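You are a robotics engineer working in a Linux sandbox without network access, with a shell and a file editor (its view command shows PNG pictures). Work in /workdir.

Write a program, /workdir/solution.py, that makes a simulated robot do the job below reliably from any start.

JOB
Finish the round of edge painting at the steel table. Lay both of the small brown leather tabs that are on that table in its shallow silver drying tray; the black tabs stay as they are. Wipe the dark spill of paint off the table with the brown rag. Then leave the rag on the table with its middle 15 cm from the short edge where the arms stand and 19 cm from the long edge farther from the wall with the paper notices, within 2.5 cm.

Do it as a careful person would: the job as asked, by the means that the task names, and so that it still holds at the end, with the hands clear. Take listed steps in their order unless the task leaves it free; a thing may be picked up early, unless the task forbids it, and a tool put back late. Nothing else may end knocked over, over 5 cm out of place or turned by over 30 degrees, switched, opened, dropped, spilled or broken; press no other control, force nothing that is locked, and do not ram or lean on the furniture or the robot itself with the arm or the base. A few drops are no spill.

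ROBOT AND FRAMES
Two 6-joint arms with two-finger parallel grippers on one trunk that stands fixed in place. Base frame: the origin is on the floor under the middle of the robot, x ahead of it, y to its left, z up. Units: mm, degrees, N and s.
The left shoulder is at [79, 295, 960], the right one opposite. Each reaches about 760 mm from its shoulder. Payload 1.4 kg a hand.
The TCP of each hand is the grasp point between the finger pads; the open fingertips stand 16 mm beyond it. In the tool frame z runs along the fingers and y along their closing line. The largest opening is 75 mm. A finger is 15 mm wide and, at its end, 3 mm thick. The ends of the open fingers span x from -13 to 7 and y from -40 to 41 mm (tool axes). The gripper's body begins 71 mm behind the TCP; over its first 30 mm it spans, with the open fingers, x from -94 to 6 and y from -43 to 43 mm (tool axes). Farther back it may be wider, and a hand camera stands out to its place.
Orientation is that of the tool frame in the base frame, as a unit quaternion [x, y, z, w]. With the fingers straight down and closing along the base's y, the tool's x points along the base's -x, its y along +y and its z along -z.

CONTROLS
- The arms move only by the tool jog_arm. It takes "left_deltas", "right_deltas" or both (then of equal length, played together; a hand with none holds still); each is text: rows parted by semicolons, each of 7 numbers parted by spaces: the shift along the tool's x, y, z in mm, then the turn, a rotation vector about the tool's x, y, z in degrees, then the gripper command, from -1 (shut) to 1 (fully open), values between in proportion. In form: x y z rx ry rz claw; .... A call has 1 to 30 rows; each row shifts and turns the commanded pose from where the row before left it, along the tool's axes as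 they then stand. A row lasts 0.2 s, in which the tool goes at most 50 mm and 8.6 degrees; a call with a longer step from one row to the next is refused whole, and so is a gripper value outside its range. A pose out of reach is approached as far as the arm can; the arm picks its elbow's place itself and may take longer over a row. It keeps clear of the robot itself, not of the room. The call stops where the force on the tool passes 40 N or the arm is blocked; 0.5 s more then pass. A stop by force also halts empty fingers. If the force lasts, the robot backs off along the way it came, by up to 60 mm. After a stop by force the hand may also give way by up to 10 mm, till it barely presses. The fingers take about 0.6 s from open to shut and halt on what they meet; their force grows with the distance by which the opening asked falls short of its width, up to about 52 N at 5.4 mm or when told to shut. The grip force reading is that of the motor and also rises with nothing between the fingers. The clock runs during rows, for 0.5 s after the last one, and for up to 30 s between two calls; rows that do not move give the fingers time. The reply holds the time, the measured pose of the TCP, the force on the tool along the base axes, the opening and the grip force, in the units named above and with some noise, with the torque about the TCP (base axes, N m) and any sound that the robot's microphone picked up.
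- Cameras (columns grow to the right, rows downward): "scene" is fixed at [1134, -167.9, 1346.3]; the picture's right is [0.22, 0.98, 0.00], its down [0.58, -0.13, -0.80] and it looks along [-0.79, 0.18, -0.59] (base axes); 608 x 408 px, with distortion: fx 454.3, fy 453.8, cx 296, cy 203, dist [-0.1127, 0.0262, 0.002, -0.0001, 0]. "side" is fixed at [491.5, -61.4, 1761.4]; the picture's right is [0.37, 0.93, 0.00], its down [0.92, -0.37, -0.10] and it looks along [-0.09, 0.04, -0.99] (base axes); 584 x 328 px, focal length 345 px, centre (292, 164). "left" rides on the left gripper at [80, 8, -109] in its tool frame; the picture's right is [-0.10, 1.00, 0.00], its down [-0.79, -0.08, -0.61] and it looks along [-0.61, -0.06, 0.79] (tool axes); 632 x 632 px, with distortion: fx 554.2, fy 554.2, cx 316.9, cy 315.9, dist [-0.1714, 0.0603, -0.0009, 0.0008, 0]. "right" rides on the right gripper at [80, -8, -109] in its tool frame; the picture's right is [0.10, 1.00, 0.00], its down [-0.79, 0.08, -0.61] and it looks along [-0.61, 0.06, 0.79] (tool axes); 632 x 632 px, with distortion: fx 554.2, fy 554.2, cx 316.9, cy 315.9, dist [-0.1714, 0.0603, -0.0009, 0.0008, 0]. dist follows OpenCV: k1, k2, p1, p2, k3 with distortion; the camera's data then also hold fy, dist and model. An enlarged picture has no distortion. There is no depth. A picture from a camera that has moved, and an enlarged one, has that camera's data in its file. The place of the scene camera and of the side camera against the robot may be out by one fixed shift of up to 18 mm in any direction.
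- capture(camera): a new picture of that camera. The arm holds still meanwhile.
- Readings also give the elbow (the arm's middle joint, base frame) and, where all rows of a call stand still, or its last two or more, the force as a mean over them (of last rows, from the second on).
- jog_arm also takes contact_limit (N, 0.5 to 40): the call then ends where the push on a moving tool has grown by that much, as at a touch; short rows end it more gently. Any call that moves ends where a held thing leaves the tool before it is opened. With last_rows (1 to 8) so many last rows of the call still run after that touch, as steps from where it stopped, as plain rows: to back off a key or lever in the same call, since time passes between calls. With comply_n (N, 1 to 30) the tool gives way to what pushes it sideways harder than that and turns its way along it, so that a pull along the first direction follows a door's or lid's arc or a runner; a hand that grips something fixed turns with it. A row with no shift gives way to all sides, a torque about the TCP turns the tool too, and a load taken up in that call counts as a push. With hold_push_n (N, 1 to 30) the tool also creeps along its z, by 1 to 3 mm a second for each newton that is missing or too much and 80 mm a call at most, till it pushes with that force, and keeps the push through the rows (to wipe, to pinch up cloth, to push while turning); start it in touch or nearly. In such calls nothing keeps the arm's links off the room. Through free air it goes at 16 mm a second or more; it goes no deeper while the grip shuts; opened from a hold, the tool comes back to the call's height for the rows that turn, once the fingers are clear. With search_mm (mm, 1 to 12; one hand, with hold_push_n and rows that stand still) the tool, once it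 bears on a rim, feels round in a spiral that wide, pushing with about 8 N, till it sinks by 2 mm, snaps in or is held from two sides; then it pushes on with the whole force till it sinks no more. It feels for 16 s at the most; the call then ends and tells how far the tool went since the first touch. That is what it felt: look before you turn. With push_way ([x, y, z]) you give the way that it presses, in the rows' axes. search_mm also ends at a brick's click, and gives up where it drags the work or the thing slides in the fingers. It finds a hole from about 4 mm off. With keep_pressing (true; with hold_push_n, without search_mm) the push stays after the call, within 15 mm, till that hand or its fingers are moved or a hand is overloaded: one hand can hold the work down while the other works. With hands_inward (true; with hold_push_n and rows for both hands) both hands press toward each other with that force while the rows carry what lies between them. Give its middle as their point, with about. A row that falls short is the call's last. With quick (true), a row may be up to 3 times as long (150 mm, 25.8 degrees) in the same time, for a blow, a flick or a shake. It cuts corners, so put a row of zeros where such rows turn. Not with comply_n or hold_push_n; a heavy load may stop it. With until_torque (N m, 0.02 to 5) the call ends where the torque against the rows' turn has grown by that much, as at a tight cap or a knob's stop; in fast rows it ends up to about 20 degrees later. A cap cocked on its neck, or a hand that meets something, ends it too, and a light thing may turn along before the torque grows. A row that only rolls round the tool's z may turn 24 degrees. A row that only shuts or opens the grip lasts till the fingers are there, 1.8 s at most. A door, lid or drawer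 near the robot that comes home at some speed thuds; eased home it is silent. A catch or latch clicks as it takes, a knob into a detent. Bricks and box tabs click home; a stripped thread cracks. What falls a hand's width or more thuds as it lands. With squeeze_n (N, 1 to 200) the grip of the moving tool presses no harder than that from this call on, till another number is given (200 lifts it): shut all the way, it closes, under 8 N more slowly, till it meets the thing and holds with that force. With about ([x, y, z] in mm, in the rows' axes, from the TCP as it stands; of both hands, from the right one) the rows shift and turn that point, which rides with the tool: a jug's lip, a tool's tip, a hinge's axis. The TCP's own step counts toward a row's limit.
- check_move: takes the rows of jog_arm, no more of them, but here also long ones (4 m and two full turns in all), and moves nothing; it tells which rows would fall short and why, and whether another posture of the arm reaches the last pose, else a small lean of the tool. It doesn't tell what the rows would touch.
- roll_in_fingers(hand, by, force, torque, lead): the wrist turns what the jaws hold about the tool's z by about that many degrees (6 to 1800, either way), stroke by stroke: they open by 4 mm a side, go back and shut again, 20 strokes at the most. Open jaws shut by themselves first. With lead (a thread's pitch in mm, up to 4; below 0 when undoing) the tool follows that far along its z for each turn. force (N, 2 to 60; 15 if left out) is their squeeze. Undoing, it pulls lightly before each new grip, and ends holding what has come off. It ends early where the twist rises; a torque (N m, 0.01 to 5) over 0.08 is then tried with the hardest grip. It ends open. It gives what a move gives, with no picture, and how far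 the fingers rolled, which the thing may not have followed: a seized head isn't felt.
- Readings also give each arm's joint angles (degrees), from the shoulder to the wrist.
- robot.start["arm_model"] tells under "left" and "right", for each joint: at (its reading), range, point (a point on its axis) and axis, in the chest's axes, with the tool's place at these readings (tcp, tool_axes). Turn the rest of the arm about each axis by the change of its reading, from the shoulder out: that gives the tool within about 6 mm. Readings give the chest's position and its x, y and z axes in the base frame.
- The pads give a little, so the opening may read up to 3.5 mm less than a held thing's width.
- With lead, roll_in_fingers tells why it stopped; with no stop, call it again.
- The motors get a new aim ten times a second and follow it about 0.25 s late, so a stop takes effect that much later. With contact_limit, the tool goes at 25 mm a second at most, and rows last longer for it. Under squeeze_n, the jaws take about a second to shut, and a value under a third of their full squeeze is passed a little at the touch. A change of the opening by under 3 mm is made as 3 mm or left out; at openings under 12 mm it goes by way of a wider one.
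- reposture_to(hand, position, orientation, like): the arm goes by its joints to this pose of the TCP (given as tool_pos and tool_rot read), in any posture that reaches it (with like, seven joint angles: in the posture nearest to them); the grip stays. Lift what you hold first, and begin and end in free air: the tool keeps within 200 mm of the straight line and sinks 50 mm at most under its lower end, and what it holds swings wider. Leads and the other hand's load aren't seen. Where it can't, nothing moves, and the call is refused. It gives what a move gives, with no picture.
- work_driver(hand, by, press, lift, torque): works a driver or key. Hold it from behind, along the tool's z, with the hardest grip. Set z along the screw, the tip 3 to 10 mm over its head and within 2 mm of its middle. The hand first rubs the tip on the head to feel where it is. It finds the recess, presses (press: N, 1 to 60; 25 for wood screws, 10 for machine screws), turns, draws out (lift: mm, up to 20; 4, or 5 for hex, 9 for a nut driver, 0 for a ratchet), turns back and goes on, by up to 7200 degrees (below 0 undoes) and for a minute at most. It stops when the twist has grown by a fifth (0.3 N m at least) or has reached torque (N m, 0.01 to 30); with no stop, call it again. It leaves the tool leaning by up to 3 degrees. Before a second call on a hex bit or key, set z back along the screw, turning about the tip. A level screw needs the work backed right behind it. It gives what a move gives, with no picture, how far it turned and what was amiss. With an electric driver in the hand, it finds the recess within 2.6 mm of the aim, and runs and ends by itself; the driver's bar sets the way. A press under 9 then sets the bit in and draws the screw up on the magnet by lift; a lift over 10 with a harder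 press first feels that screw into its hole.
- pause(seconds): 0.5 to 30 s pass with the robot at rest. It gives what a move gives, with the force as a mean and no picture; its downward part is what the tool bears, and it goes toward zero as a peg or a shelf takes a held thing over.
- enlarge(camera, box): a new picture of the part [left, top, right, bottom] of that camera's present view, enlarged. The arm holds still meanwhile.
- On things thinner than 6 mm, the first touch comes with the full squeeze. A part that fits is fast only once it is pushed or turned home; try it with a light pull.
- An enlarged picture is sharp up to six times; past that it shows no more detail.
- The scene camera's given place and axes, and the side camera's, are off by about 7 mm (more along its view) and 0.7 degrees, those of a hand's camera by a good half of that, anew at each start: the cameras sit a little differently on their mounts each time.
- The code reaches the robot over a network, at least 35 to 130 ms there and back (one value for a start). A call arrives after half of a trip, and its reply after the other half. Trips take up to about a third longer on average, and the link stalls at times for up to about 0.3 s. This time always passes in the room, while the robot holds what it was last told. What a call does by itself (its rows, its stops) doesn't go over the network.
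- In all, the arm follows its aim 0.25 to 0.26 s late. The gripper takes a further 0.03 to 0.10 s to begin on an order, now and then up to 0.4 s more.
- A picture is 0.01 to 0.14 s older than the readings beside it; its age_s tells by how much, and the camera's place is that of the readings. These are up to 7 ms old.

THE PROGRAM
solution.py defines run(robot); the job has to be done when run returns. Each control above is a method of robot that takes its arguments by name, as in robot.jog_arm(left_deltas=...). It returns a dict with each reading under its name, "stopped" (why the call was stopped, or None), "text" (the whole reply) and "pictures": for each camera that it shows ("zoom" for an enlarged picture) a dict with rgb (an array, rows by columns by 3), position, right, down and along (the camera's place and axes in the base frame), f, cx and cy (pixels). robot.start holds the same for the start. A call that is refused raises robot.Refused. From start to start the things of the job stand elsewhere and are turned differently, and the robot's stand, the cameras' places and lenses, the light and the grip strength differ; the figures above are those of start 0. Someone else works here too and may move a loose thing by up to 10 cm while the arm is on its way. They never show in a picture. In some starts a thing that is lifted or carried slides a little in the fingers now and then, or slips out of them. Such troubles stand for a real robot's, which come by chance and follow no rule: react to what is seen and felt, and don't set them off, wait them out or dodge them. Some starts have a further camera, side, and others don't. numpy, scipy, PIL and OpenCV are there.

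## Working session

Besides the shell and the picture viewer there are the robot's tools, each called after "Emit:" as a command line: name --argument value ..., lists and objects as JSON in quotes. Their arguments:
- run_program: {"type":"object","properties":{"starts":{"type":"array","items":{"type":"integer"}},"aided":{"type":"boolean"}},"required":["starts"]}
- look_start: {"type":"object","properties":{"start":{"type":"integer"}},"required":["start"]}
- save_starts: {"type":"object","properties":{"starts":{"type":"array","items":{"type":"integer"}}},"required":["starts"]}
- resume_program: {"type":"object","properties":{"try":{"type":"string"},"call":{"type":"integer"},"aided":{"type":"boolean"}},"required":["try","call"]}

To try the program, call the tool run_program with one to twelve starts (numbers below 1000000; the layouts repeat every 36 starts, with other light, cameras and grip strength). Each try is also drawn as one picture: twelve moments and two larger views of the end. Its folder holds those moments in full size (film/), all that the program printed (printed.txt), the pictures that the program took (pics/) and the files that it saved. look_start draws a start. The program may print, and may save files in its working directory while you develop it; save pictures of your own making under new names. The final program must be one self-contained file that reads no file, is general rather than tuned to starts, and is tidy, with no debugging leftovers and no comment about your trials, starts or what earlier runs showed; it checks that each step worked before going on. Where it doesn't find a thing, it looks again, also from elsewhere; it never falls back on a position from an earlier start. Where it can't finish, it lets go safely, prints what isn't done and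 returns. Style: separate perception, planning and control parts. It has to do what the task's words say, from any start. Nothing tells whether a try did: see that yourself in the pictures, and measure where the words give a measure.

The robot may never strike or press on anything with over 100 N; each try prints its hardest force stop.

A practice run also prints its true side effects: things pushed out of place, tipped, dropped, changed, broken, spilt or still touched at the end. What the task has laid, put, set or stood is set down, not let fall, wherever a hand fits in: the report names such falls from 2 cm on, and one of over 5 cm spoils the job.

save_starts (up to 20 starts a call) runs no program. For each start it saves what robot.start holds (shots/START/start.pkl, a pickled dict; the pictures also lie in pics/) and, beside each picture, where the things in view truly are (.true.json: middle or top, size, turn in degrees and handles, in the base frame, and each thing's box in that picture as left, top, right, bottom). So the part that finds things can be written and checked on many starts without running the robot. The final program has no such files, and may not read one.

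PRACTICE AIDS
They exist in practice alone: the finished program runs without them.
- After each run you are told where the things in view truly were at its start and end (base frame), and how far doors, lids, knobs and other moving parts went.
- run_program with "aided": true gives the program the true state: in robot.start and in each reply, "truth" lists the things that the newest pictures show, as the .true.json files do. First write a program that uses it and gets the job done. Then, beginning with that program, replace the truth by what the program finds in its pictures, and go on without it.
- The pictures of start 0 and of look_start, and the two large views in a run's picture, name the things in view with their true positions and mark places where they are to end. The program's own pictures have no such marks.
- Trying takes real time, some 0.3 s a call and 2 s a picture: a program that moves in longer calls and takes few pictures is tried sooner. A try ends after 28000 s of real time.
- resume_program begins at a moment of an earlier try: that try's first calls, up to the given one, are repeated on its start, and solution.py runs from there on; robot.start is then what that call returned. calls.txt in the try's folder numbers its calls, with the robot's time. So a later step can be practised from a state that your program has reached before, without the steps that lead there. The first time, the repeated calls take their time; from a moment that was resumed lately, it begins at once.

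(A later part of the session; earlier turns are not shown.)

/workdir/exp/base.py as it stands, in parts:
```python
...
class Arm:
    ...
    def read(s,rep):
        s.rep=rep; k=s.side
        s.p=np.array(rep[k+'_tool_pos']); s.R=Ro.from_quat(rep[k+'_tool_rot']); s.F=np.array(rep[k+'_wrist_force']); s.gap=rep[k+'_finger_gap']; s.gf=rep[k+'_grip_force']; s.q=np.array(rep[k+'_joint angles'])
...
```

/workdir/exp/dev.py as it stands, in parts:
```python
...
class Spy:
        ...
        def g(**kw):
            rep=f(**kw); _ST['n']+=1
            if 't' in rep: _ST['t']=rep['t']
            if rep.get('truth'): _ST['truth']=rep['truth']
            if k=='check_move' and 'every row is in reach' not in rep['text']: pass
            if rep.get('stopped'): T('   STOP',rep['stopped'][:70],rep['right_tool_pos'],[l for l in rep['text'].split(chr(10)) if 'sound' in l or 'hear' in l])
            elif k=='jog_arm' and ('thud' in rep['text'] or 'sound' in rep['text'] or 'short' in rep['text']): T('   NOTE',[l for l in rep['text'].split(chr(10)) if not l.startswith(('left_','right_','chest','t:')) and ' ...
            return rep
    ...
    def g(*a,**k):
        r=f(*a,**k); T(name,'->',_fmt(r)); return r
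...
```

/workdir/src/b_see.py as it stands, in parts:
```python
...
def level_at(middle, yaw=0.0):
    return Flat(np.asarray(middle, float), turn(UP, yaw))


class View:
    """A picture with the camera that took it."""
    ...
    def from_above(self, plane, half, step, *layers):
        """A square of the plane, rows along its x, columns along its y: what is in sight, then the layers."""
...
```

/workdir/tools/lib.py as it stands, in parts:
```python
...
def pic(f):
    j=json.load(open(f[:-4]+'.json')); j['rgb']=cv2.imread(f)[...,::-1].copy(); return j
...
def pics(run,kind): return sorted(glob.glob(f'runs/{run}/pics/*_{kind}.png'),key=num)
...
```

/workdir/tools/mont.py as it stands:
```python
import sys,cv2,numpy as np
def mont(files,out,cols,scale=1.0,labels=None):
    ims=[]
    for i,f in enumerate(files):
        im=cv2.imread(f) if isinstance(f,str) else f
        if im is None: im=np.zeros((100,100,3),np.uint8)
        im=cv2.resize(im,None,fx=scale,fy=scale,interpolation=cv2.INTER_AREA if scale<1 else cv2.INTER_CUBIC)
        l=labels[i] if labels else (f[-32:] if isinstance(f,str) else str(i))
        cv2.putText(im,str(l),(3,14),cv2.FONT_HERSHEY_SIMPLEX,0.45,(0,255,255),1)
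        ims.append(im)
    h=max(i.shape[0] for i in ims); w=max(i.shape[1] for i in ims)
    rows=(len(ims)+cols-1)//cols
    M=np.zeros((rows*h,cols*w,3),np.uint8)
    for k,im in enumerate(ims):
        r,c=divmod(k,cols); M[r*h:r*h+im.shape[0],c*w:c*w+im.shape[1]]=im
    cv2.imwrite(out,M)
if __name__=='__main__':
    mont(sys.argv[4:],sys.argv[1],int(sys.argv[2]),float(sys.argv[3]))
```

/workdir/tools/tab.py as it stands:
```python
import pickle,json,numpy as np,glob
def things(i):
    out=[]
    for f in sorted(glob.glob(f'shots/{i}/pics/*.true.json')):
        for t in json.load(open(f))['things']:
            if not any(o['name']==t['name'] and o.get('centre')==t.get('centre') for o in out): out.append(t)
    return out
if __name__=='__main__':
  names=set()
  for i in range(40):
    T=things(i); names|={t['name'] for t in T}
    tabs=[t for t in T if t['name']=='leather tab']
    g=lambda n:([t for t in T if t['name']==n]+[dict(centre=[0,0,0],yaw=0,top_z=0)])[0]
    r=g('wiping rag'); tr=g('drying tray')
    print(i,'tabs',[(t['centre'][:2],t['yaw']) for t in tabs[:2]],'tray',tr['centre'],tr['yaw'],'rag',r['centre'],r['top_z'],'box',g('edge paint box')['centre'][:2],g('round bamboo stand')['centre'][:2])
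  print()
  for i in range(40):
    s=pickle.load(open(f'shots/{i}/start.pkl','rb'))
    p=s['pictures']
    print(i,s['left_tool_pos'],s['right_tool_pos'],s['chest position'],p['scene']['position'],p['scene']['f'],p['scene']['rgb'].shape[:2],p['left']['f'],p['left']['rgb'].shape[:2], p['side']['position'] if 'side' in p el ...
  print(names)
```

Emit:
run_program --starts '[5040,5043,5046,5049,5060,5063,5066,5070]'

```text
start 5040: the program ran to its end; ended at 366 s after 415 calls; force stops 0; side effects: none; picture: runs/060_start5040/film.png
truly, at the start (base frame, mm): leather tab middle [392.0, -85.0, 751.0], turned -90.0 degrees; drying tray middle [600.0, -245.0, 758.0], turned 0.0 degrees; leather tab middle [410.0, -10.0, 751.0], turned 156.0 degrees; wiping rag middle [436.0, 143.0, 760.0], its own corners [[357.0, 187.0, 759.0], [362.0, 91.0, 762.0], [510.0, 70.0, 757.0], [502.0, 163.0, 760.0]], 39% lying open; steel table top [930.0, 80.0, 750.0], turned -90.0 degrees; pink paint box flap middle [364.0, -152.0, 807.0], turned to -0.0 degrees (shut 0.0, open 115.0); edge paint box middle [360.0, -194.0, 788.0], turned -95.0 degrees; pink box roller middle [358.0, -224.0, 794.0], turned to 0.0 degrees (shut 0.0, open 360.0); leather tab middle [340.0, -68.0, 751.0], turned -58.0 degrees; round bamboo stand middle [374.0, -199.0, 759.0], turned -90.0 degrees; leather tab middle [419.0, -96.0, 754.0], turned -45.0 degrees; leather tab middle [425.0, -118.0, 755.0], turned -63.0 degrees; leather tab middle [432.0, -76.0, 759.0], turned 2.0 degrees; leather tab middle [423.0, -82.0, 753.0], turned -13.0 degrees; leather tab middle [429.0, -78.0, 755.0], turned -7.0 degrees; leather tab middle [443.0, -99.0, 759.0], turned -43.0 degrees
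truly, at the end (base frame, mm): leather tab middle [639.0, -232.0, 753.0], turned 180.0 degrees; drying tray middle [601.0, -240.0, 758.0], turned 1.0 degrees; leather tab middle [565.0, -247.0, 753.0], turned -170.0 degrees; wiping rag middle [445.0, 274.0, 760.0], its own corners [[372.0, 323.0, 760.0], [371.0, 221.0, 760.0], [516.0, 201.0, 767.0], [513.0, 292.0, 759.0]], 40% lying open; steel table top [930.0, 80.0, 750.0], turned -90.0 degrees; pink box roller middle [358.0, -224.0, 794.0], turned to 0.0 degrees (shut 0.0, open 360.0); edge paint box middle [360.0, -194.0, 788.0], turned -95.0 degrees; round bamboo stand middle [374.0, -199.0, 759.0], turned -90.0 degrees; pink paint box flap middle [364.0, -152.0, 807.0], turned to -0.0 degrees (shut 0.0, open 115.0); leather tab middle [444.0, -137.0, 755.0], turned -35.0 degrees; leather tab middle [460.0, -144.0, 761.0], turned 11.0 degrees; leather tab middle [470.0, -153.0, 753.0], turned 18.0 degrees; leather tab middle [484.0, -164.0, 753.0], turned -30.0 degrees; leather tab middle [425.0, -118.0, 755.0], turned -63.0 degrees; leather tab middle [473.0, -146.0, 759.0], turned -12.0 degrees; leather tab middle [475.0, -136.0, 755.0], turned -127.0 degrees
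truly, parts that move: pink paint box flap turns from 0 (shut) to 115 (open) degrees: -0 at the start, -0 to -0 on the way, -0 at the end; pink box roller turns from 0 (shut) to 360 (open) degrees: 0 at the start, 0 to 0 on the way, 0 at the end
fake tab shift [48.7 29.3  0. ]
Tabs: the tab is not to be seen where it was.
fake tray shift [-19.9  89.4   0. ]
fake tray shift [-69.3  -3.2   0. ]
fake rag shift [25.  86.8  0. ]
Done.
t 365.6 calls 415

start 5043: the program ran to its end; ended at 405 s after 460 calls; force stops 0; side effects: none; picture: runs/060_start5043/film.png
truly, at the start (base frame, mm): leather tab middle [329.0, -135.0, 751.0], turned 94.0 degrees; drying tray middle [550.0, -295.0, 758.0], turned 0.0 degrees; leather tab middle [372.0, -65.0, 751.0], turned -90.0 degrees; wiping rag middle [386.0, 93.0, 760.0], its own corners [[307.0, 137.0, 759.0], [312.0, 41.0, 762.0], [460.0, 20.0, 757.0], [452.0, 113.0, 760.0]], 39% lying open; steel table top [880.0, 30.0, 750.0], turned -90.0 degrees; pink paint box flap middle [314.0, -202.0, 807.0], turned to -0.0 degrees (shut 0.0, open 115.0); leather tab middle [290.0, -118.0, 751.0], turned -58.0 degrees; leather tab middle [382.0, -126.0, 759.0], turned 2.0 degrees; leather tab middle [376.0, -102.0, 754.0], turned 37.0 degrees; leather tab middle [379.0, -128.0, 755.0], turned -7.0 degrees; leather tab middle [369.0, -146.0, 754.0], turned -45.0 degrees; leather tab middle [373.0, -132.0, 753.0], turned -13.0 degrees; leather tab middle [391.0, -95.0, 758.0], turned 54.0 degrees; leather tab middle [320.0, -47.0, 751.0], turned -68.0 degrees; leather tab middle [377.0, -108.0, 751.0], turned 51.0 degrees; leather tab middle [393.0, -149.0, 759.0], turned -43.0 degrees
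truly, at the end (base frame, mm): leather tab middle [544.0, -301.0, 753.0], turned -2.0 degrees; drying tray middle [550.0, -299.0, 758.0], turned 0.0 degrees; leather tab middle [508.0, -295.0, 753.0], turned 179.0 degrees; wiping rag middle [399.0, 218.0, 760.0], its own corners [[327.0, 267.0, 760.0], [323.0, 167.0, 760.0], [468.0, 144.0, 763.0], [466.0, 237.0, 759.0]], 40% lying open; steel table top [880.0, 30.0, 750.0], turned -90.0 degrees; pink box roller middle [308.0, -274.0, 794.0], turned to 0.0 degrees (shut 0.0, open 360.0); edge paint box middle [310.0, -244.0, 788.0], turned -95.0 degrees; pink paint box flap middle [314.0, -202.0, 807.0], turned to -0.0 degrees (shut 0.0, open 115.0); round bamboo stand middle [324.0, -249.0, 759.0], turned -90.0 degrees; leather tab middle [409.0, -198.0, 761.0], turned 17.0 degrees; leather tab middle [394.0, -187.0, 755.0], turned -34.0 degrees; leather tab middle [419.0, -203.0, 753.0], turned 18.0 degrees; leather tab middle [434.0, -214.0, 753.0], turned -29.0 degrees; leather tab middle [424.0, -198.0, 759.0], turned -6.0 degrees; leather tab middle [375.0, -168.0, 755.0], turned -62.0 degrees; leather tab middle [415.0, -188.0, 756.0], turned -81.0 degrees
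truly, parts that move: pink paint box flap turns from 0 (shut) to 115 (open) degrees: -0 at the start, -0 to -0 on the way, -0 at the end; pink box roller turns from 0 (shut) to 360 (open) degrees: 0 at the start, 0 to 0 on the way, 0 at the end
fake tab shift [79.2 33.   0. ]
Tabs: the tab is not to be seen where it was.
fake tray shift [49.5 74.8  0. ]
fake tray shift [27.5 48.6  0. ]
Tabs: the tab slipped out of the fingers.
fake rag shift [80.6  7.3  0. ]
Done.
t 405.4 calls 460

start 5046: the program ran to its end; ended at 390 s after 547 calls; force stops 0; side effects: none; picture: runs/060_start5046/film.png
truly, at the start (base frame, mm): leather tab middle [442.0, -35.0, 751.0], turned -90.0 degrees; drying tray middle [650.0, -195.0, 758.0], turned 0.0 degrees; leather tab middle [472.0, 35.0, 751.0], turned -90.0 degrees; wiping rag middle [486.0, 193.0, 760.0], its own corners [[407.0, 237.0, 759.0], [412.0, 141.0, 762.0], [560.0, 120.0, 757.0], [552.0, 213.0, 760.0]], 39% lying open; steel table top [980.0, 130.0, 750.0], turned -90.0 degrees; pink paint box flap middle [414.0, -102.0, 807.0], turned to -0.0 degrees (shut 0.0, open 115.0); edge paint box middle [410.0, -144.0, 788.0], turned -95.0 degrees; pink box roller middle [408.0, -174.0, 794.0], turned to 0.0 degrees (shut 0.0, open 360.0); round bamboo stand middle [424.0, -148.0, 759.0], turned -90.0 degrees; leather tab middle [390.0, -18.0, 751.0], turned -58.0 degrees; leather tab middle [475.0, -68.0, 755.0], turned -63.0 degrees; leather tab middle [469.0, -46.0, 754.0], turned -45.0 degrees; leather tab middle [473.0, -32.0, 753.0], turned -13.0 degrees; leather tab middle [484.0, -56.0, 752.0], turned 20.0 degrees; leather tab middle [374.0, 57.0, 751.0], turned -88.0 degrees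; leather tab middle [489.0, -73.0, 752.0], turned 10.0 degrees
truly, at the end (base frame, mm): leather tab middle [679.0, -206.0, 753.0], turned -170.0 degrees; drying tray middle [650.0, -194.0, 758.0], turned 0.0 degrees; leather tab middle [595.0, -215.0, 753.0], turned -79.0 degrees; wiping rag middle [499.0, 325.0, 760.0], its own corners [[427.0, 375.0, 759.0], [422.0, 277.0, 762.0], [567.0, 249.0, 762.0], [566.0, 341.0, 759.0]], 40% lying open; steel table top [980.0, 130.0, 750.0], turned -90.0 degrees; pink box roller middle [408.0, -174.0, 794.0], turned to 0.0 degrees (shut 0.0, open 360.0); edge paint box middle [410.0, -144.0, 788.0], turned -95.0 degrees; round bamboo stand middle [424.0, -148.0, 759.0], turned -90.0 degrees; pink paint box flap middle [414.0, -102.0, 807.0], turned to -0.0 degrees (shut 0.0, open 115.0); leather tab middle [374.0, 57.0, 751.0], turned -88.0 degrees; leather tab middle [396.0, 64.0, 751.0], turned -66.0 degrees
truly, parts that move: pink paint box flap turns from 0 (shut) to 115 (open) degrees: -0 at the start, -0 to -0 on the way, -0 at the end; pink box roller turns from 0 (shut) to 360 (open) degrees: 0 at the start, 0 to 0 on the way, 0 at the end
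fake tab shift [71.8 29.7  0. ]
Tabs: the right arm came to the end of its reach.
Tabs: the fingers missed the tab.
fake tray shift [-79.2  28.4   0. ]
fake tray shift [ 2.1 90.4  0. ]
fake rag shift [ 37.1 -44.7   0. ]
Done.
t 390.2 calls 547

start 5049: the program ran to its end; ended at 393 s after 416 calls; force stops 0; side effects: tab was pushed out of place; picture: runs/060_start5049/film.png
truly, at the start (base frame, mm): leather tab middle [372.0, -31.0, 751.0], turned -72.0 degrees; drying tray middle [600.0, -195.0, 758.0], turned 0.0 degrees; leather tab middle [422.0, 35.0, 751.0], turned -90.0 degrees; wiping rag middle [436.0, 193.0, 760.0], its own corners [[357.0, 237.0, 759.0], [362.0, 141.0, 762.0], [510.0, 120.0, 757.0], [502.0, 213.0, 760.0]], 39% lying open; steel table top [930.0, 130.0, 750.0], turned -90.0 degrees; pink paint box flap middle [364.0, -102.0, 807.0], turned to -0.0 degrees (shut 0.0, open 115.0); edge paint box middle [360.0, -144.0, 788.0], turned -95.0 degrees; pink box roller middle [358.0, -174.0, 794.0], turned to 0.0 degrees (shut 0.0, open 360.0); leather tab middle [347.0, 64.0, 751.0], turned -66.0 degrees; leather tab middle [340.0, -18.0, 751.0], turned -58.0 degrees; leather tab middle [324.0, 57.0, 751.0], turned -88.0 degrees; leather tab middle [370.0, 53.0, 751.0], turned -68.0 degrees; round bamboo stand middle [374.0, -149.0, 759.0], turned -90.0 degrees; leather tab middle [439.0, 77.0, 751.0], turned -40.0 degrees; leather tab middle [499.0, 126.0, 751.0], turned -45.0 degrees; leather tab middle [447.0, 64.0, 753.0], turned -79.0 degrees
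truly, at the end (base frame, mm): leather tab middle [640.0, -185.0, 753.0], turned -167.0 degrees; drying tray middle [600.0, -186.0, 758.0], turned -1.0 degrees; leather tab middle [569.0, -198.0, 753.0], turned -168.0 degrees; wiping rag middle [442.0, 321.0, 760.0], its own corners [[371.0, 373.0, 759.0], [365.0, 273.0, 761.0], [510.0, 246.0, 766.0], [510.0, 337.0, 759.0]], 40% lying open; steel table top [930.0, 130.0, 750.0], turned -90.0 degrees; pink box roller middle [358.0, -174.0, 794.0], turned to 0.0 degrees (shut 0.0, open 360.0); edge paint box middle [360.0, -144.0, 788.0], turned -95.0 degrees; round bamboo stand middle [374.0, -149.0, 759.0], turned -90.0 degrees; pink paint box flap middle [364.0, -102.0, 807.0], turned to -0.0 degrees (shut 0.0, open 115.0); leather tab middle [347.0, 64.0, 751.0], turned -66.0 degrees; leather tab middle [324.0, 57.0, 751.0], turned -88.0 degrees; leather tab middle [370.0, 53.0, 751.0], turned -68.0 degrees; leather tab middle [499.0, 124.0, 751.0], turned -44.0 degrees; leather tab middle [460.0, -94.0, 761.0], turned 11.0 degrees; leather tab middle [444.0, -87.0, 755.0], turned -35.0 degrees; leather tab middle [484.0, -114.0, 753.0], turned -30.0 degrees
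truly, parts that move: pink paint box flap turns from 0 (shut) to 115 (open) degrees: -0 at the start, -0 to -0 on the way, -0 at the end; pink box roller turns from 0 (shut) to 360 (open) degrees: 0 at the start, 0 to 0 on the way, 0 at the end
fake tab shift [86.2 42.2  0. ]
Tabs: the right arm came to the end of its reach.
fake tray shift [-41.4  63.1   0. ]
fake tray shift [-62.5  46.9   0. ]
fake rag shift [-47.8 -81.3   0. ]
Done.
t 393.2 calls 416

start 5060: the program ran to its end; ended at 379 s after 448 calls; force stops 0; side effects: none; picture: runs/060_start5060/film.png
truly, at the start (base frame, mm): leather tab middle [442.0, -135.0, 751.0], turned -90.0 degrees; drying tray middle [650.0, -295.0, 758.0], turned 0.0 degrees; leather tab middle [472.0, -65.0, 751.0], turned -90.0 degrees; wiping rag middle [486.0, 93.0, 760.0], its own corners [[407.0, 137.0, 759.0], [412.0, 41.0, 762.0], [560.0, 20.0, 757.0], [552.0, 113.0, 760.0]], 39% lying open; steel table top [980.0, 30.0, 750.0], turned -90.0 degrees; pink paint box flap middle [414.0, -202.0, 807.0], turned to -0.0 degrees (shut 0.0, open 115.0); edge paint box middle [410.0, -244.0, 788.0], turned -95.0 degrees; leather tab middle [390.0, -118.0, 751.0], turned -58.0 degrees; pink box roller middle [408.0, -274.0, 794.0], turned to 0.0 degrees (shut 0.0, open 360.0); leather tab middle [469.0, -146.0, 754.0], turned -45.0 degrees; round bamboo stand middle [424.0, -249.0, 759.0], turned -90.0 degrees; leather tab middle [475.0, -168.0, 755.0], turned -63.0 degrees; leather tab middle [482.0, -126.0, 759.0], turned 2.0 degrees; leather tab middle [473.0, -132.0, 753.0], turned -13.0 degrees; leather tab middle [479.0, -128.0, 755.0], turned -7.0 degrees; leather tab middle [374.0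, -43.0, 751.0], turned -88.0 degrees
truly, at the end (base frame, mm): leather tab middle [694.0, -284.0, 753.0], turned 180.0 degrees; drying tray middle [655.0, -298.0, 758.0], turned 1.0 degrees; leather tab middle [618.0, -292.0, 753.0], turned -177.0 degrees; wiping rag middle [498.0, 224.0, 760.0], its own corners [[423.0, 269.0, 759.0], [426.0, 168.0, 760.0], [572.0, 154.0, 764.0], [563.0, 246.0, 759.0]], 40% lying open; steel table top [980.0, 30.0, 750.0], turned -90.0 degrees; pink box roller middle [408.0, -274.0, 794.0], turned to 0.0 degrees (shut 0.0, open 360.0); edge paint box middle [410.0, -244.0, 788.0], turned -95.0 degrees; pink paint box flap middle [414.0, -202.0, 807.0], turned to -0.0 degrees (shut 0.0, open 115.0); round bamboo stand middle [424.0, -249.0, 759.0], turned -90.0 degrees; leather tab middle [390.0, -118.0, 751.0], turned -58.0 degrees; leather tab middle [494.0, -187.0, 755.0], turned -35.0 degrees; leather tab middle [475.0, -168.0, 755.0], turned -63.0 degrees; leather tab middle [510.0, -194.0, 761.0], turned 11.0 degrees; leather tab middle [520.0, -203.0, 753.0], turned 18.0 degrees; leather tab middle [523.0, -196.0, 759.0], turned -12.0 degrees; leather tab middle [469.0, -146.0, 754.0], turned -45.0 degrees
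truly, parts that move: pink paint box flap turns from 0 (shut) to 115 (open) degrees: -0 at the start, -0 to -0 on the way, -0 at the end; pink box roller turns from 0 (shut) to 360 (open) degrees: 0 at the start, 0 to 0 on the way, 0 at the end
fake tab shift [-14.6  59.4   0. ]
Tabs: the tab is not to be seen where it was.
fake tray shift [-37.8  32.    0. ]
fake tray shift [-35.1  47.9   0. ]
fake rag shift [ 8.9 67.2  0. ]
Done.
t 379.2 calls 448

start 5063: the program ran to its end; ended at 462 s after 594 calls; force stops 0; side effects: none; picture: runs/060_start5063/film.png
truly, at the start (base frame, mm): leather tab middle [442.0, -85.0, 751.0], turned -90.0 degrees; drying tray middle [650.0, -245.0, 758.0], turned 0.0 degrees; leather tab middle [472.0, -15.0, 751.0], turned -90.0 degrees; wiping rag middle [486.0, 143.0, 760.0], its own corners [[407.0, 187.0, 759.0], [412.0, 91.0, 762.0], [560.0, 70.0, 757.0], [552.0, 163.0, 760.0]], 39% lying open; steel table top [980.0, 80.0, 750.0], turned -90.0 degrees; pink box roller middle [408.0, -224.0, 794.0], turned to 0.0 degrees (shut 0.0, open 360.0); leather tab middle [397.0, 14.0, 751.0], turned -66.0 degrees; leather tab middle [374.0, 7.0, 751.0], turned -88.0 degrees; leather tab middle [420.0, 3.0, 751.0], turned -68.0 degrees; edge paint box middle [410.0, -194.0, 788.0], turned -95.0 degrees; leather tab middle [489.0, 27.0, 751.0], turned -40.0 degrees; leather tab middle [549.0, 76.0, 751.0], turned -45.0 degrees; leather tab middle [497.0, 14.0, 753.0], turned -79.0 degrees; leather tab middle [520.0, 25.0, 752.0], turned 75.0 degrees; round bamboo stand middle [424.0, -199.0, 759.0], turned -90.0 degrees; leather tab middle [532.0, 30.0, 754.0], turned 33.0 degrees
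truly, at the end (base frame, mm): leather tab middle [643.0, -244.0, 753.0], turned -170.0 degrees; drying tray middle [638.0, -250.0, 758.0], turned 0.0 degrees; leather tab middle [594.0, -247.0, 753.0], turned -86.0 degrees; wiping rag middle [497.0, 274.0, 760.0], its own corners [[422.0, 319.0, 759.0], [423.0, 219.0, 761.0], [568.0, 203.0, 763.0], [564.0, 295.0, 759.0]], 39% lying open; steel table top [980.0, 80.0, 750.0], turned -90.0 degrees; pink box roller middle [408.0, -224.0, 794.0], turned to 0.0 degrees (shut 0.0, open 360.0); edge paint box middle [410.0, -194.0, 788.0], turned -95.0 degrees; round bamboo stand middle [424.0, -199.0, 759.0], turned -90.0 degrees; pink paint box flap middle [414.0, -152.0, 807.0], turned to -0.0 degrees (shut 0.0, open 115.0); leather tab middle [494.0, -137.0, 755.0], turned -35.0 degrees; leather tab middle [510.0, -144.0, 761.0], turned 11.0 degrees; leather tab middle [475.0, -118.0, 755.0], turned -62.0 degrees; leather tab middle [390.0, -68.0, 751.0], turned -58.0 degrees; leather tab middle [489.0, -123.0, 752.0], turned 10.0 degrees; leather tab middle [534.0, -164.0, 753.0], turned -29.0 degrees; leather tab middle [523.0, -146.0, 759.0], turned -12.0 degrees
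truly, parts that move: pink box roller turns from 0 (shut) to 360 (open) degrees: 0 at the start, 0 to 0 on the way, 0 at the end; pink paint box flap turns from 0 (shut) to 115 (open) degrees: -0 at the start, -0 to -0 on the way, -0 at the end
fake tab shift [-20.8  91.8   0. ]
Tabs: the right arm came to the end of its reach.
fake tray shift [19.3 89.4  0. ]
Tabs: the tray is out of reach.
fake tray shift [-45.5  25.2   0. ]
fake rag shift [-41.2 -57.7   0. ]
Done.
t 461.8 calls 594

start 5066: the program ran to its end; ended at 368 s after 441 calls; force stops 0; side effects: none; picture: runs/060_start5066/film.png
truly, at the start (base frame, mm): leather tab middle [392.0, -85.0, 751.0], turned -90.0 degrees; drying tray middle [600.0, -245.0, 758.0], turned 0.0 degrees; leather tab middle [422.0, -15.0, 751.0], turned -90.0 degrees; wiping rag middle [436.0, 143.0, 760.0], its own corners [[357.0, 187.0, 759.0], [362.0, 91.0, 762.0], [510.0, 70.0, 757.0], [502.0, 163.0, 760.0]], 39% lying open; steel table top [930.0, 80.0, 750.0], turned -90.0 degrees; leather tab middle [347.0, 14.0, 751.0], turned -66.0 degrees; leather tab middle [324.0, 7.0, 751.0], turned -88.0 degrees; leather tab middle [439.0, 27.0, 751.0], turned -40.0 degrees; leather tab middle [370.0, 3.0, 751.0], turned -68.0 degrees; leather tab middle [499.0, 76.0, 751.0], turned -45.0 degrees; leather tab middle [447.0, 14.0, 753.0], turned -79.0 degrees; leather tab middle [470.0, 25.0, 752.0], turned 75.0 degrees; leather tab middle [482.0, 30.0, 754.0], turned 33.0 degrees; pink box roller middle [358.0, -224.0, 794.0], turned to 0.0 degrees (shut 0.0, open 360.0); leather tab middle [519.0, 42.0, 758.0], turned 1.0 degrees; leather tab middle [465.0, 2.0, 751.0], turned -96.0 degrees
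truly, at the end (base frame, mm): leather tab middle [615.0, -242.0, 753.0], turned -84.0 degrees; drying tray middle [601.0, -237.0, 758.0], turned -1.0 degrees; leather tab middle [559.0, -237.0, 753.0], turned -172.0 degrees; wiping rag middle [444.0, 267.0, 760.0], its own corners [[370.0, 317.0, 759.0], [369.0, 216.0, 761.0], [514.0, 195.0, 764.0], [510.0, 286.0, 759.0]], 40% lying open; steel table top [930.0, 80.0, 750.0], turned -90.0 degrees; pink box roller middle [358.0, -224.0, 794.0], turned to 0.0 degrees (shut 0.0, open 360.0); edge paint box middle [360.0, -194.0, 788.0], turned -95.0 degrees; round bamboo stand middle [374.0, -199.0, 759.0], turned -90.0 degrees; pink paint box flap middle [364.0, -152.0, 807.0], turned to -0.0 degrees (shut 0.0, open 115.0); leather tab middle [460.0, -144.0, 761.0], turned 11.0 degrees; leather tab middle [444.0, -137.0, 755.0], turned -35.0 degrees; leather tab middle [470.0, -153.0, 753.0], turned 18.0 degrees; leather tab middle [484.0, -164.0, 753.0], turned -30.0 degrees; leather tab middle [425.0, -118.0, 755.0], turned -63.0 degrees; leather tab middle [473.0, -146.0, 759.0], turned -12.0 degrees; leather tab middle [475.0, -136.0, 755.0], turned -127.0 degrees
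truly, parts that move: pink box roller turns from 0 (shut) to 360 (open) degrees: 0 at the start, 0 to 0 on the way, 0 at the end; pink paint box flap turns from 0 (shut) to 115 (open) degrees: -0 at the start, -0 to -0 on the way, -0 at the end
fake tab shift [59.2 60.   0. ]
Tabs: the right arm came to the end of its reach.
fake tray shift [36.7 45.3  0. ]
fake tray shift [39.9 61.1  0. ]
fake rag shift [-56.  -74.9   0. ]
Done.
t 368.0 calls 441

start 5070: the program ran to its end; ended at 342 s after 413 calls; force stops 0; side effects: none; picture: runs/060_start5070/film.png
truly, at the start (base frame, mm): leather tab middle [392.0, -85.0, 751.0], turned -90.0 degrees; drying tray middle [600.0, -245.0, 758.0], turned 0.0 degrees; leather tab middle [422.0, -15.0, 751.0], turned -90.0 degrees; wiping rag middle [436.0, 143.0, 760.0], its own corners [[357.0, 187.0, 759.0], [362.0, 91.0, 762.0], [510.0, 70.0, 757.0], [502.0, 163.0, 760.0]], 39% lying open; steel table top [930.0, 80.0, 750.0], turned -90.0 degrees; pink paint box flap middle [364.0, -152.0, 807.0], turned to -0.0 degrees (shut 0.0, open 115.0); edge paint box middle [360.0, -194.0, 788.0], turned -95.0 degrees; pink box roller middle [358.0, -224.0, 794.0], turned to 0.0 degrees (shut 0.0, open 360.0); leather tab middle [340.0, -68.0, 751.0], turned -58.0 degrees; round bamboo stand middle [374.0, -198.0, 759.0], turned -90.0 degrees; leather tab middle [419.0, -96.0, 754.0], turned -45.0 degrees; leather tab middle [425.0, -118.0, 755.0], turned -63.0 degrees; leather tab middle [423.0, -82.0, 753.0], turned -13.0 degrees; leather tab middle [432.0, -75.0, 759.0], turned 2.0 degrees; leather tab middle [429.0, -78.0, 755.0], turned -7.0 degrees; leather tab middle [324.0, 7.0, 751.0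], turned -88.0 degrees
truly, at the end (base frame, mm): leather tab middle [623.0, -238.0, 753.0], turned -176.0 degrees; drying tray middle [600.0, -245.0, 758.0], turned 0.0 degrees; leather tab middle [550.0, -250.0, 753.0], turned -176.0 degrees; wiping rag middle [449.0, 271.0, 760.0], its own corners [[377.0, 322.0, 760.0], [372.0, 221.0, 759.0], [517.0, 196.0, 764.0], [517.0, 287.0, 759.0]], 40% lying open; steel table top [930.0, 80.0, 750.0], turned -90.0 degrees; pink box roller middle [358.0, -224.0, 794.0], turned to 0.0 degrees (shut 0.0, open 360.0); edge paint box middle [360.0, -194.0, 788.0], turned -95.0 degrees; round bamboo stand middle [374.0, -198.0, 759.0], turned -90.0 degrees; pink paint box flap middle [364.0, -152.0, 807.0], turned to -0.0 degrees (shut 0.0, open 115.0); leather tab middle [444.0, -137.0, 755.0], turned -35.0 degrees; leather tab middle [460.0, -144.0, 761.0], turned 11.0 degrees; leather tab middle [470.0, -153.0, 753.0], turned 18.0 degrees; leather tab middle [484.0, -164.0, 753.0], turned -29.0 degrees; leather tab middle [425.0, -118.0, 755.0], turned -63.0 degrees; leather tab middle [473.0, -146.0, 759.0], turned -12.0 degrees; leather tab middle [439.0, -123.0, 752.0], turned 10.0 degrees
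truly, parts that move: pink paint box flap turns from 0 (shut) to 115 (open) degrees: -0 at the start, -0 to -0 on the way, -0 at the end; pink box roller turns from 0 (shut) to 360 (open) degrees: 0 at the start, 0 to 0 on the way, 0 at the end
fake tab shift [ 5.8 79.7  0. ]
Tabs: the right arm came to the end of its reach.
fake tray shift [43.9 28.8  0. ]
fake tray shift [-49.7  80.4   0. ]
fake rag shift [-13.8 -70.4   0. ]
Done.
t 341.7 calls 413
```

```bash
cd /workdir; grep -v -e drift_between -e '^left_' -e '^right_' runs/060_start5049/trace.txt | grep -e TROUBLE -e NOTE -e STOP -e pick_up -e carry_over -e take_rag -e reach_round -e drag_to -e find_rag -e find_spill -e "sink_to.*left" -e choose | cut -c1-170; ls runs/060_start5049/film
```

```text
[ 46   35.6] choose_pinch Pinch(yaw 180 spot [-0. -0.] gap 22.0 m 2.7 lean -6)
[ 47   38.4]    NOTE ['right hand out of reach, approached as far as the arm can: row 8 (row 8: joint 4 at its end (1 is at the shoulder); short by 11.0 mm and 4.0 degree
[ 47   38.4] reach_round TROUBLE the right arm came to the end of its reach
[ 74   56.1] choose_pinch Pinch(yaw 0 spot [0. 0.] gap 22.0 m 2.8 lean 6)
[105   89.1] reach_round tip [418.5  37.9 751.1] lag [ 6.1  3.1 11. ] gap 21.9 lean 7
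[111   97.6] pick_up tip [408.9  34.3 780.4] lag [ -4.   -2.3 -13.6] gap 1.9 lean 5
[116  102.1] carry_over tip [ 523.8 -134.8  790.6] lag [ 2.3 -0.3  2.6] gap 1.9 lean 6
[125  105.3] carry_over tip [ 567.3 -198.1  792.2] lag [3.5 0.8 4.1] gap 1.9 lean 13
[184  157.9] choose_pinch Pinch(yaw 0 spot [0. 0.] gap 22.0 m 2.7 lean -6)
[214  190.3] reach_round tip [368.8 -30.9 749.5] lag [6.6 5.1 8.5] gap 21.6 lean 6
[220  198.1] pick_up tip [364.  -36.9 784.1] lag [-2.5 -3.6 -9.9] gap 14.3 lean 7
[231  204.0] carry_over tip [ 573.2 -143.2  791.1] lag [1.9 1.2 3.1] gap 14.3 lean 18
[252  210.9] carry_over tip [ 639.5 -186.9  798.2] lag [ 5.2  1.8 10. ] gap 14.3 lean 31
[278  240.0] find_rag -> Rag([422.8 183.1 762. ] 16484 True)
[286  245.6] find_spill -> Spill([443.8 302.5 750. ] ev 1.00)
[291  249.2] find_spill -> Spill([447.8 303.2 750. ] ev 1.00)
[296  253.7] find_rag -> Rag([422.3 178.5 762. ] 14208 False)
[301  257.1] find_rag -> Rag([440.  190.1 762. ] 19416 True)
[306  260.8] find_rag -> Rag([448. 187. 762.] 12812 False)
[316  274.0] sink_to True left tip [442.2 187.2 758. ] lag [ 2.2 -1.2 16. ] gap 59.9 lean 1
[319  280.8] take_rag tip [443.5 186.  755.8] lag [ 3.4 -2.3 13.8] gap 11.1 lean 1 rag [440.  190.1 762. ]
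[321  284.2] drag_to tip [456.5 344.7 755.8] lag [  8.2 -16.1  13.8] gap 11.1 lean 4 rag [447.8 363.2 762. ]
[323  287.0] drag_to tip [457.5 253.9 755.9] lag [ 9.1 11.9 13.9] gap 10.8 lean 3 rag [447.8 243.2 762. ]
[325  289.9] drag_to tip [449.5 343.6 755.6] lag [ 14.9 -17.2  13.6] gap 10.8 lean 4 rag [433.8 363.2 762. ]
[327  292.6] drag_to tip [445.5 253.9 756. ] lag [11.  11.9 14. ] gap 10.8 lean 3 rag [433.8 243.2 762. ]
[329  295.4] drag_to tip [465.  347.8 755.8] lag [  3.  -13.2  13.8] gap 10.8 lean 2 rag [461.8 363.2 762. ]
[331  298.3] drag_to tip [467.7 253.6 755.7] lag [ 5.5 11.6 13.7] gap 10.8 lean 2 rag [461.8 243.2 762. ]
[333  301.1] drag_to tip [462.  344.6 755.6] lag [ 13.5 -16.2  13.6] gap 10.8 lean 4 rag [447.8 363.2 762. ]
[335  303.9] drag_to tip [458.9 253.8 755.7] lag [10.4 11.8 13.7] gap 10.8 lean 3 rag [447.8 243.2 762. ]
[337  306.6] drag_to tip [449.5 344.5 755.7] lag [ 14.8 -16.3  13.7] gap 10.8 lean 4 rag [433.8 363.2 762. ]
[339  309.5] drag_to tip [444.4 253.9 755.7] lag [ 9.9 11.9 13.7] gap 10.8 lean 3 rag [433.8 243.2 762. ]
[341  312.5] drag_to tip [464.1 348.1 755.8] lag [  2.1 -12.9  13.8] gap 10.8 lean 2 rag [461.8 363.2 762. ]
[343  315.3] drag_to tip [467.3 254.1 755.7] lag [ 5.1 12.1 13.7] gap 10.8 lean 2 rag [461.8 243.2 762. ]
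[345  318.7] drag_to tip [458.3 402.1 756. ] lag [  9.8 -13.9  14. ] gap 10.8 lean 3 rag [447.8 418.2 762. ]
[362  336.6] find_rag -> Rag([420.7 400.1 762. ] 15748 False)
[367  339.9] find_rag -> Rag([445.8 415.  762. ] 19984 True)
[372  343.0] find_rag -> Rag([445.6 415.7 762. ] 19984 True)
[377  346.7] find_rag -> Rag([447.  412.3 762. ] 19696 True)
[382  350.5] find_rag -> Rag([453.  409.7 762. ] 13340 False)
[393  364.9] sink_to True left tip [452.8 414.8 755.7] lag [ 7.6  1.2 18.7] gap 59.7 lean 1
[396  371.5] take_rag tip [451.4 414.9 755. ] lag [ 6.2  1.4 18. ] gap 11.1 lean 1 rag [447.  412.3 762. ]
[398  374.1] drag_to tip [459.9 335.8 754.6] lag [ 8.2 15.7 17.6] gap 10.8 lean 3 rag [453.4 318.3 762. ]
[405  384.6] find_rag -> Rag([431.4 315.1 762. ] 17852 False)
[410  388.2] find_rag -> Rag([445.7 323.7 762. ] 19828 True)
[415  391.2] find_rag -> Rag([445.  323.5 762. ] 19784 True)
00_0s.png
01_19s.png
02_38s.png
03_71s.png
04_94s.png
05_111s.png
06_140s.png
07_175s.png
08_211s.png
09_284s.png
10_337s.png
11_393s.png
```

```bash
cd /workdir; ls runs/060_start5049/pics | grep png | grep -e scene -e side | tr '\n' ' '; cat > /tmp/a.py <<'EOF'
exec(open('tools/lib.py').read())
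fs=pics('060_start5049','scene'); c=np.array([470,0,755.])
ims=[]
for f in (fs[0],fs[-1]):
    v=View(pic(f)); s,g=v.from_above(level_at(c),220,0.8,v.rgb); ims.append(np.ascontiguousarray(np.uint8(np.clip(g[::-1,::-1,::-1],0,255))))
ims.append(np.uint8(np.clip(128+4*(np.float32(ims[1])-ims[0]),0,255)))
mont(ims,'view/m.png',3,1.0,[fs[0][-14:],fs[-1][-14:],'diff'])
EOF
python3 /tmp/a.py
```

```text
000_scene.png 000_side.png 002_scene.png 045_scene.png 134_scene.png 143_scene.png 260_scene.png 281_scene.png 308_scene.png 398_scene.png 443_scene.png 
```

View /workdir/view/m.png

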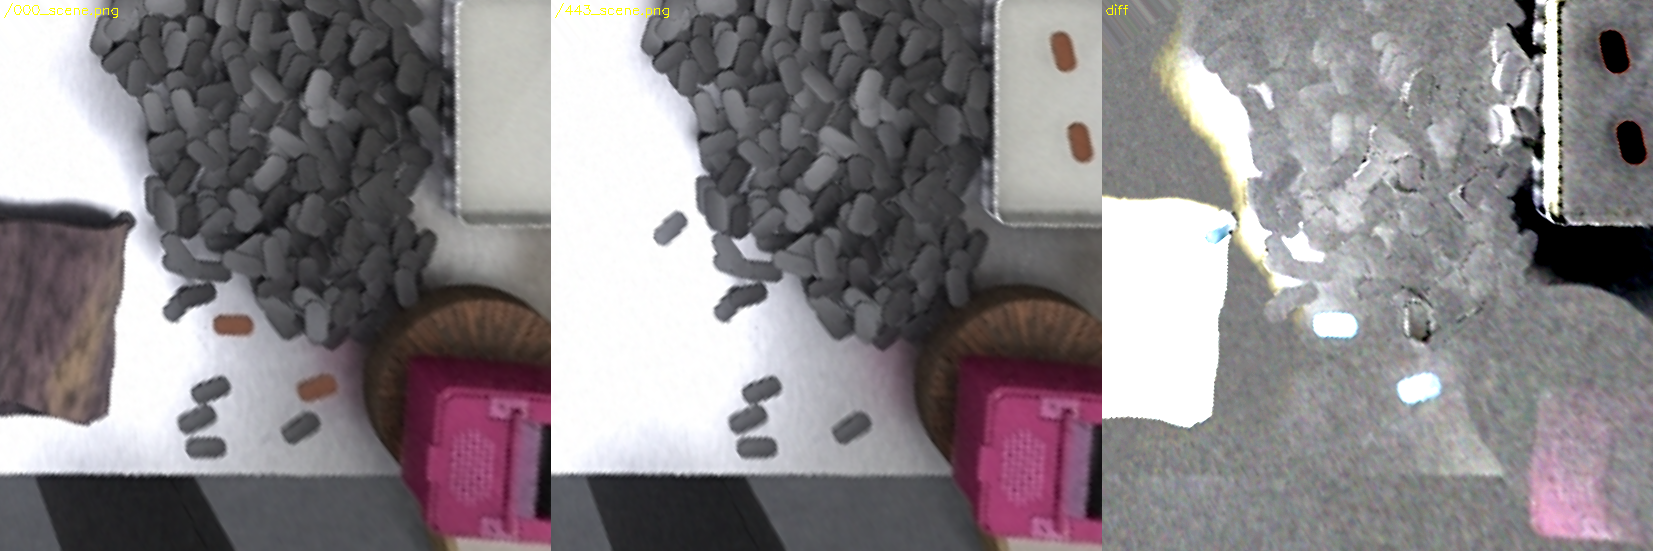

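```bash
cd /workdir; cat > /tmp/a.py <<'EOF'
exec(open('tools/lib.py').read())
fs=pics('060_start5049','scene'); c=np.array([560,-90,755.])
G=[]
for f in fs:
    v=View(pic(f)); s,g=v.from_above(level_at(c),150,0.8,v.rgb); G.append(np.ascontiguousarray(np.clip(g[::-1,::-1,::-1],0,255)))
ims=[np.uint8(G[k]) for k in(3,4,5,7)]+[np.uint8(np.clip(128+4*(G[k]-G[0]),0,255)) for k in(3,4,5,7)]
mont(ims,'view/m.png',4,1.0,[fs[k][-14:] for k in (3,4,5,7)]*2)
EOF
python3 /tmp/a.py; grep -v -e drift_between runs/060_start5049/trace.txt | awk '/carry_over/{p=1} p' | grep -e sink_to -e set_gap -e let_go -e carry_over -e find_tray| head -32 | cut -c1-150
```

```text
[116  102.1] carry_over tip [ 523.8 -134.8  790.6] lag [ 2.3 -0.3  2.6] gap 1.9 lean 6
[117  102.1] find_tray -> Flat([ 598.6 -196.9  766. ] yaw 3 tilt [0. 0.])
[125  105.3] carry_over tip [ 567.3 -198.1  792.2] lag [3.5 0.8 4.1] gap 1.9 lean 13
[126  105.3] find_tray -> Flat([ 595.5 -196.1  766. ] yaw 3 tilt [0. 0.])
[132  113.5] sink_to False right tip [ 569.6 -197.9  764.9] lag [3.1 0.4 4.2] gap 1.9 lean 12
[133  115.5] set_gap None right tip [ 569.1 -198.   764.5] lag [2.7 0.3 3.8] gap 1.9 lean 12
[141  124.1] sink_to True right tip [ 569.6 -198.   752.3] lag [ 5.1 -0.2 11.6] gap 1.9 lean 12
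[142  126.2] set_gap None right tip [ 571.6 -198.5  752.5] lag [ 7.  -0.7 11.8] gap 24.8 lean 13
[150  136.9] sink_to False right tip [ 563.8 -172.7  758.9] lag [ 0.8 -1.1 -0.9] gap 24.8 lean 12
[152  139.6] let_go None right tip [ 551.1 -175.   832.4] lag [ 0.3 -0.3 -6.9] gap 24.8 lean 11
[152  139.6] let_go None right tip [ 551.1 -175.   832.4] lag [ 0.3 -0.3 -6.9] gap 24.8 lean 11
[159  143.0] find_tray -> Flat([ 598.8 -189.3  766. ] yaw -3 tilt [0. 0.])
[190  165.7] set_gap None right tip [369.8 -31.3 802.2] lag [0.5 0.2 1.3] gap 21.6 lean 6
[197  174.8] sink_to False right tip [367.3 -32.9 762.4] lag [0.8 1.1 2. ] gap 21.6 lean 6
[214  190.3] sink_to True right tip [368.8 -30.9 749.5] lag [6.6 5.1 8.5] gap 21.6 lean 6
[215  192.6] set_gap None right tip [366.5 -32.5 749.5] lag [4.3 3.6 8.5] gap 15.1 lean 6
[216  194.4] set_gap None right tip [366.5 -33.  749.4] lag [4.3 3.2 8.4] gap 14.3 lean 6
[231  204.0] carry_over tip [ 573.2 -143.2  791.1] lag [1.9 1.2 3.1] gap 14.3 lean 18
[232  204.0] find_tray -> None
[235  206.1] find_tray -> Flat([ 599.  -186.7  766. ] yaw -3 tilt [0. 0.])
[252  210.9] carry_over tip [ 639.5 -186.9  798.2] lag [ 5.2  1.8 10. ] gap 14.3 lean 31
[253  210.9] find_tray -> Flat([ 594. -186.  766.] yaw 3 tilt [0. 0.])
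[261  221.5] sink_to False right tip [ 636.  -187.5  764.2] lag [1.7 1.  6.2] gap 14.3 lean 30
[262  223.3] set_gap None right tip [ 637.7 -187.3  763.3] lag [3.3 1.2 5.2] gap 15.1 lean 30
[266  227.6] sink_to True right tip [ 638.9 -187.3  760.5] lag [ 3.3  1.1 12.4] gap 15.1 lean 31
[267  229.7] set_gap None right tip [ 639.4 -187.   760.3] lag [ 3.8  1.4 12.2] gap 25.1 lean 31
[269  232.6] let_go None right tip [ 625.5 -189.6  833.9] lag [ 2.4  1.2 -7.2] gap 25.1 lean 30
[269  232.6] let_go None right tip [ 625.5 -189.6  833.9] lag [ 2.4  1.2 -7.2] gap 25.1 lean 30
[276  236.5] find_tray -> Flat([ 596.9 -187.2  766. ] yaw -3 tilt [0. 0.])
[276  236.5] let_go None right tip [ 499.  -200.7  913.8] lag [ 3.2 -0.1 -5.3] gap 74.5 lean 12
[291  249.2] let_go None left tip [414.4 366.  905.7] lag [-1.4 -1.5  1.7] gap 75.1 lean 0
[316  274.0] sink_to True left tip [442.2 187.2 758. ] lag [ 2.2 -1.2 16. ] gap 59.9 lean 1
```

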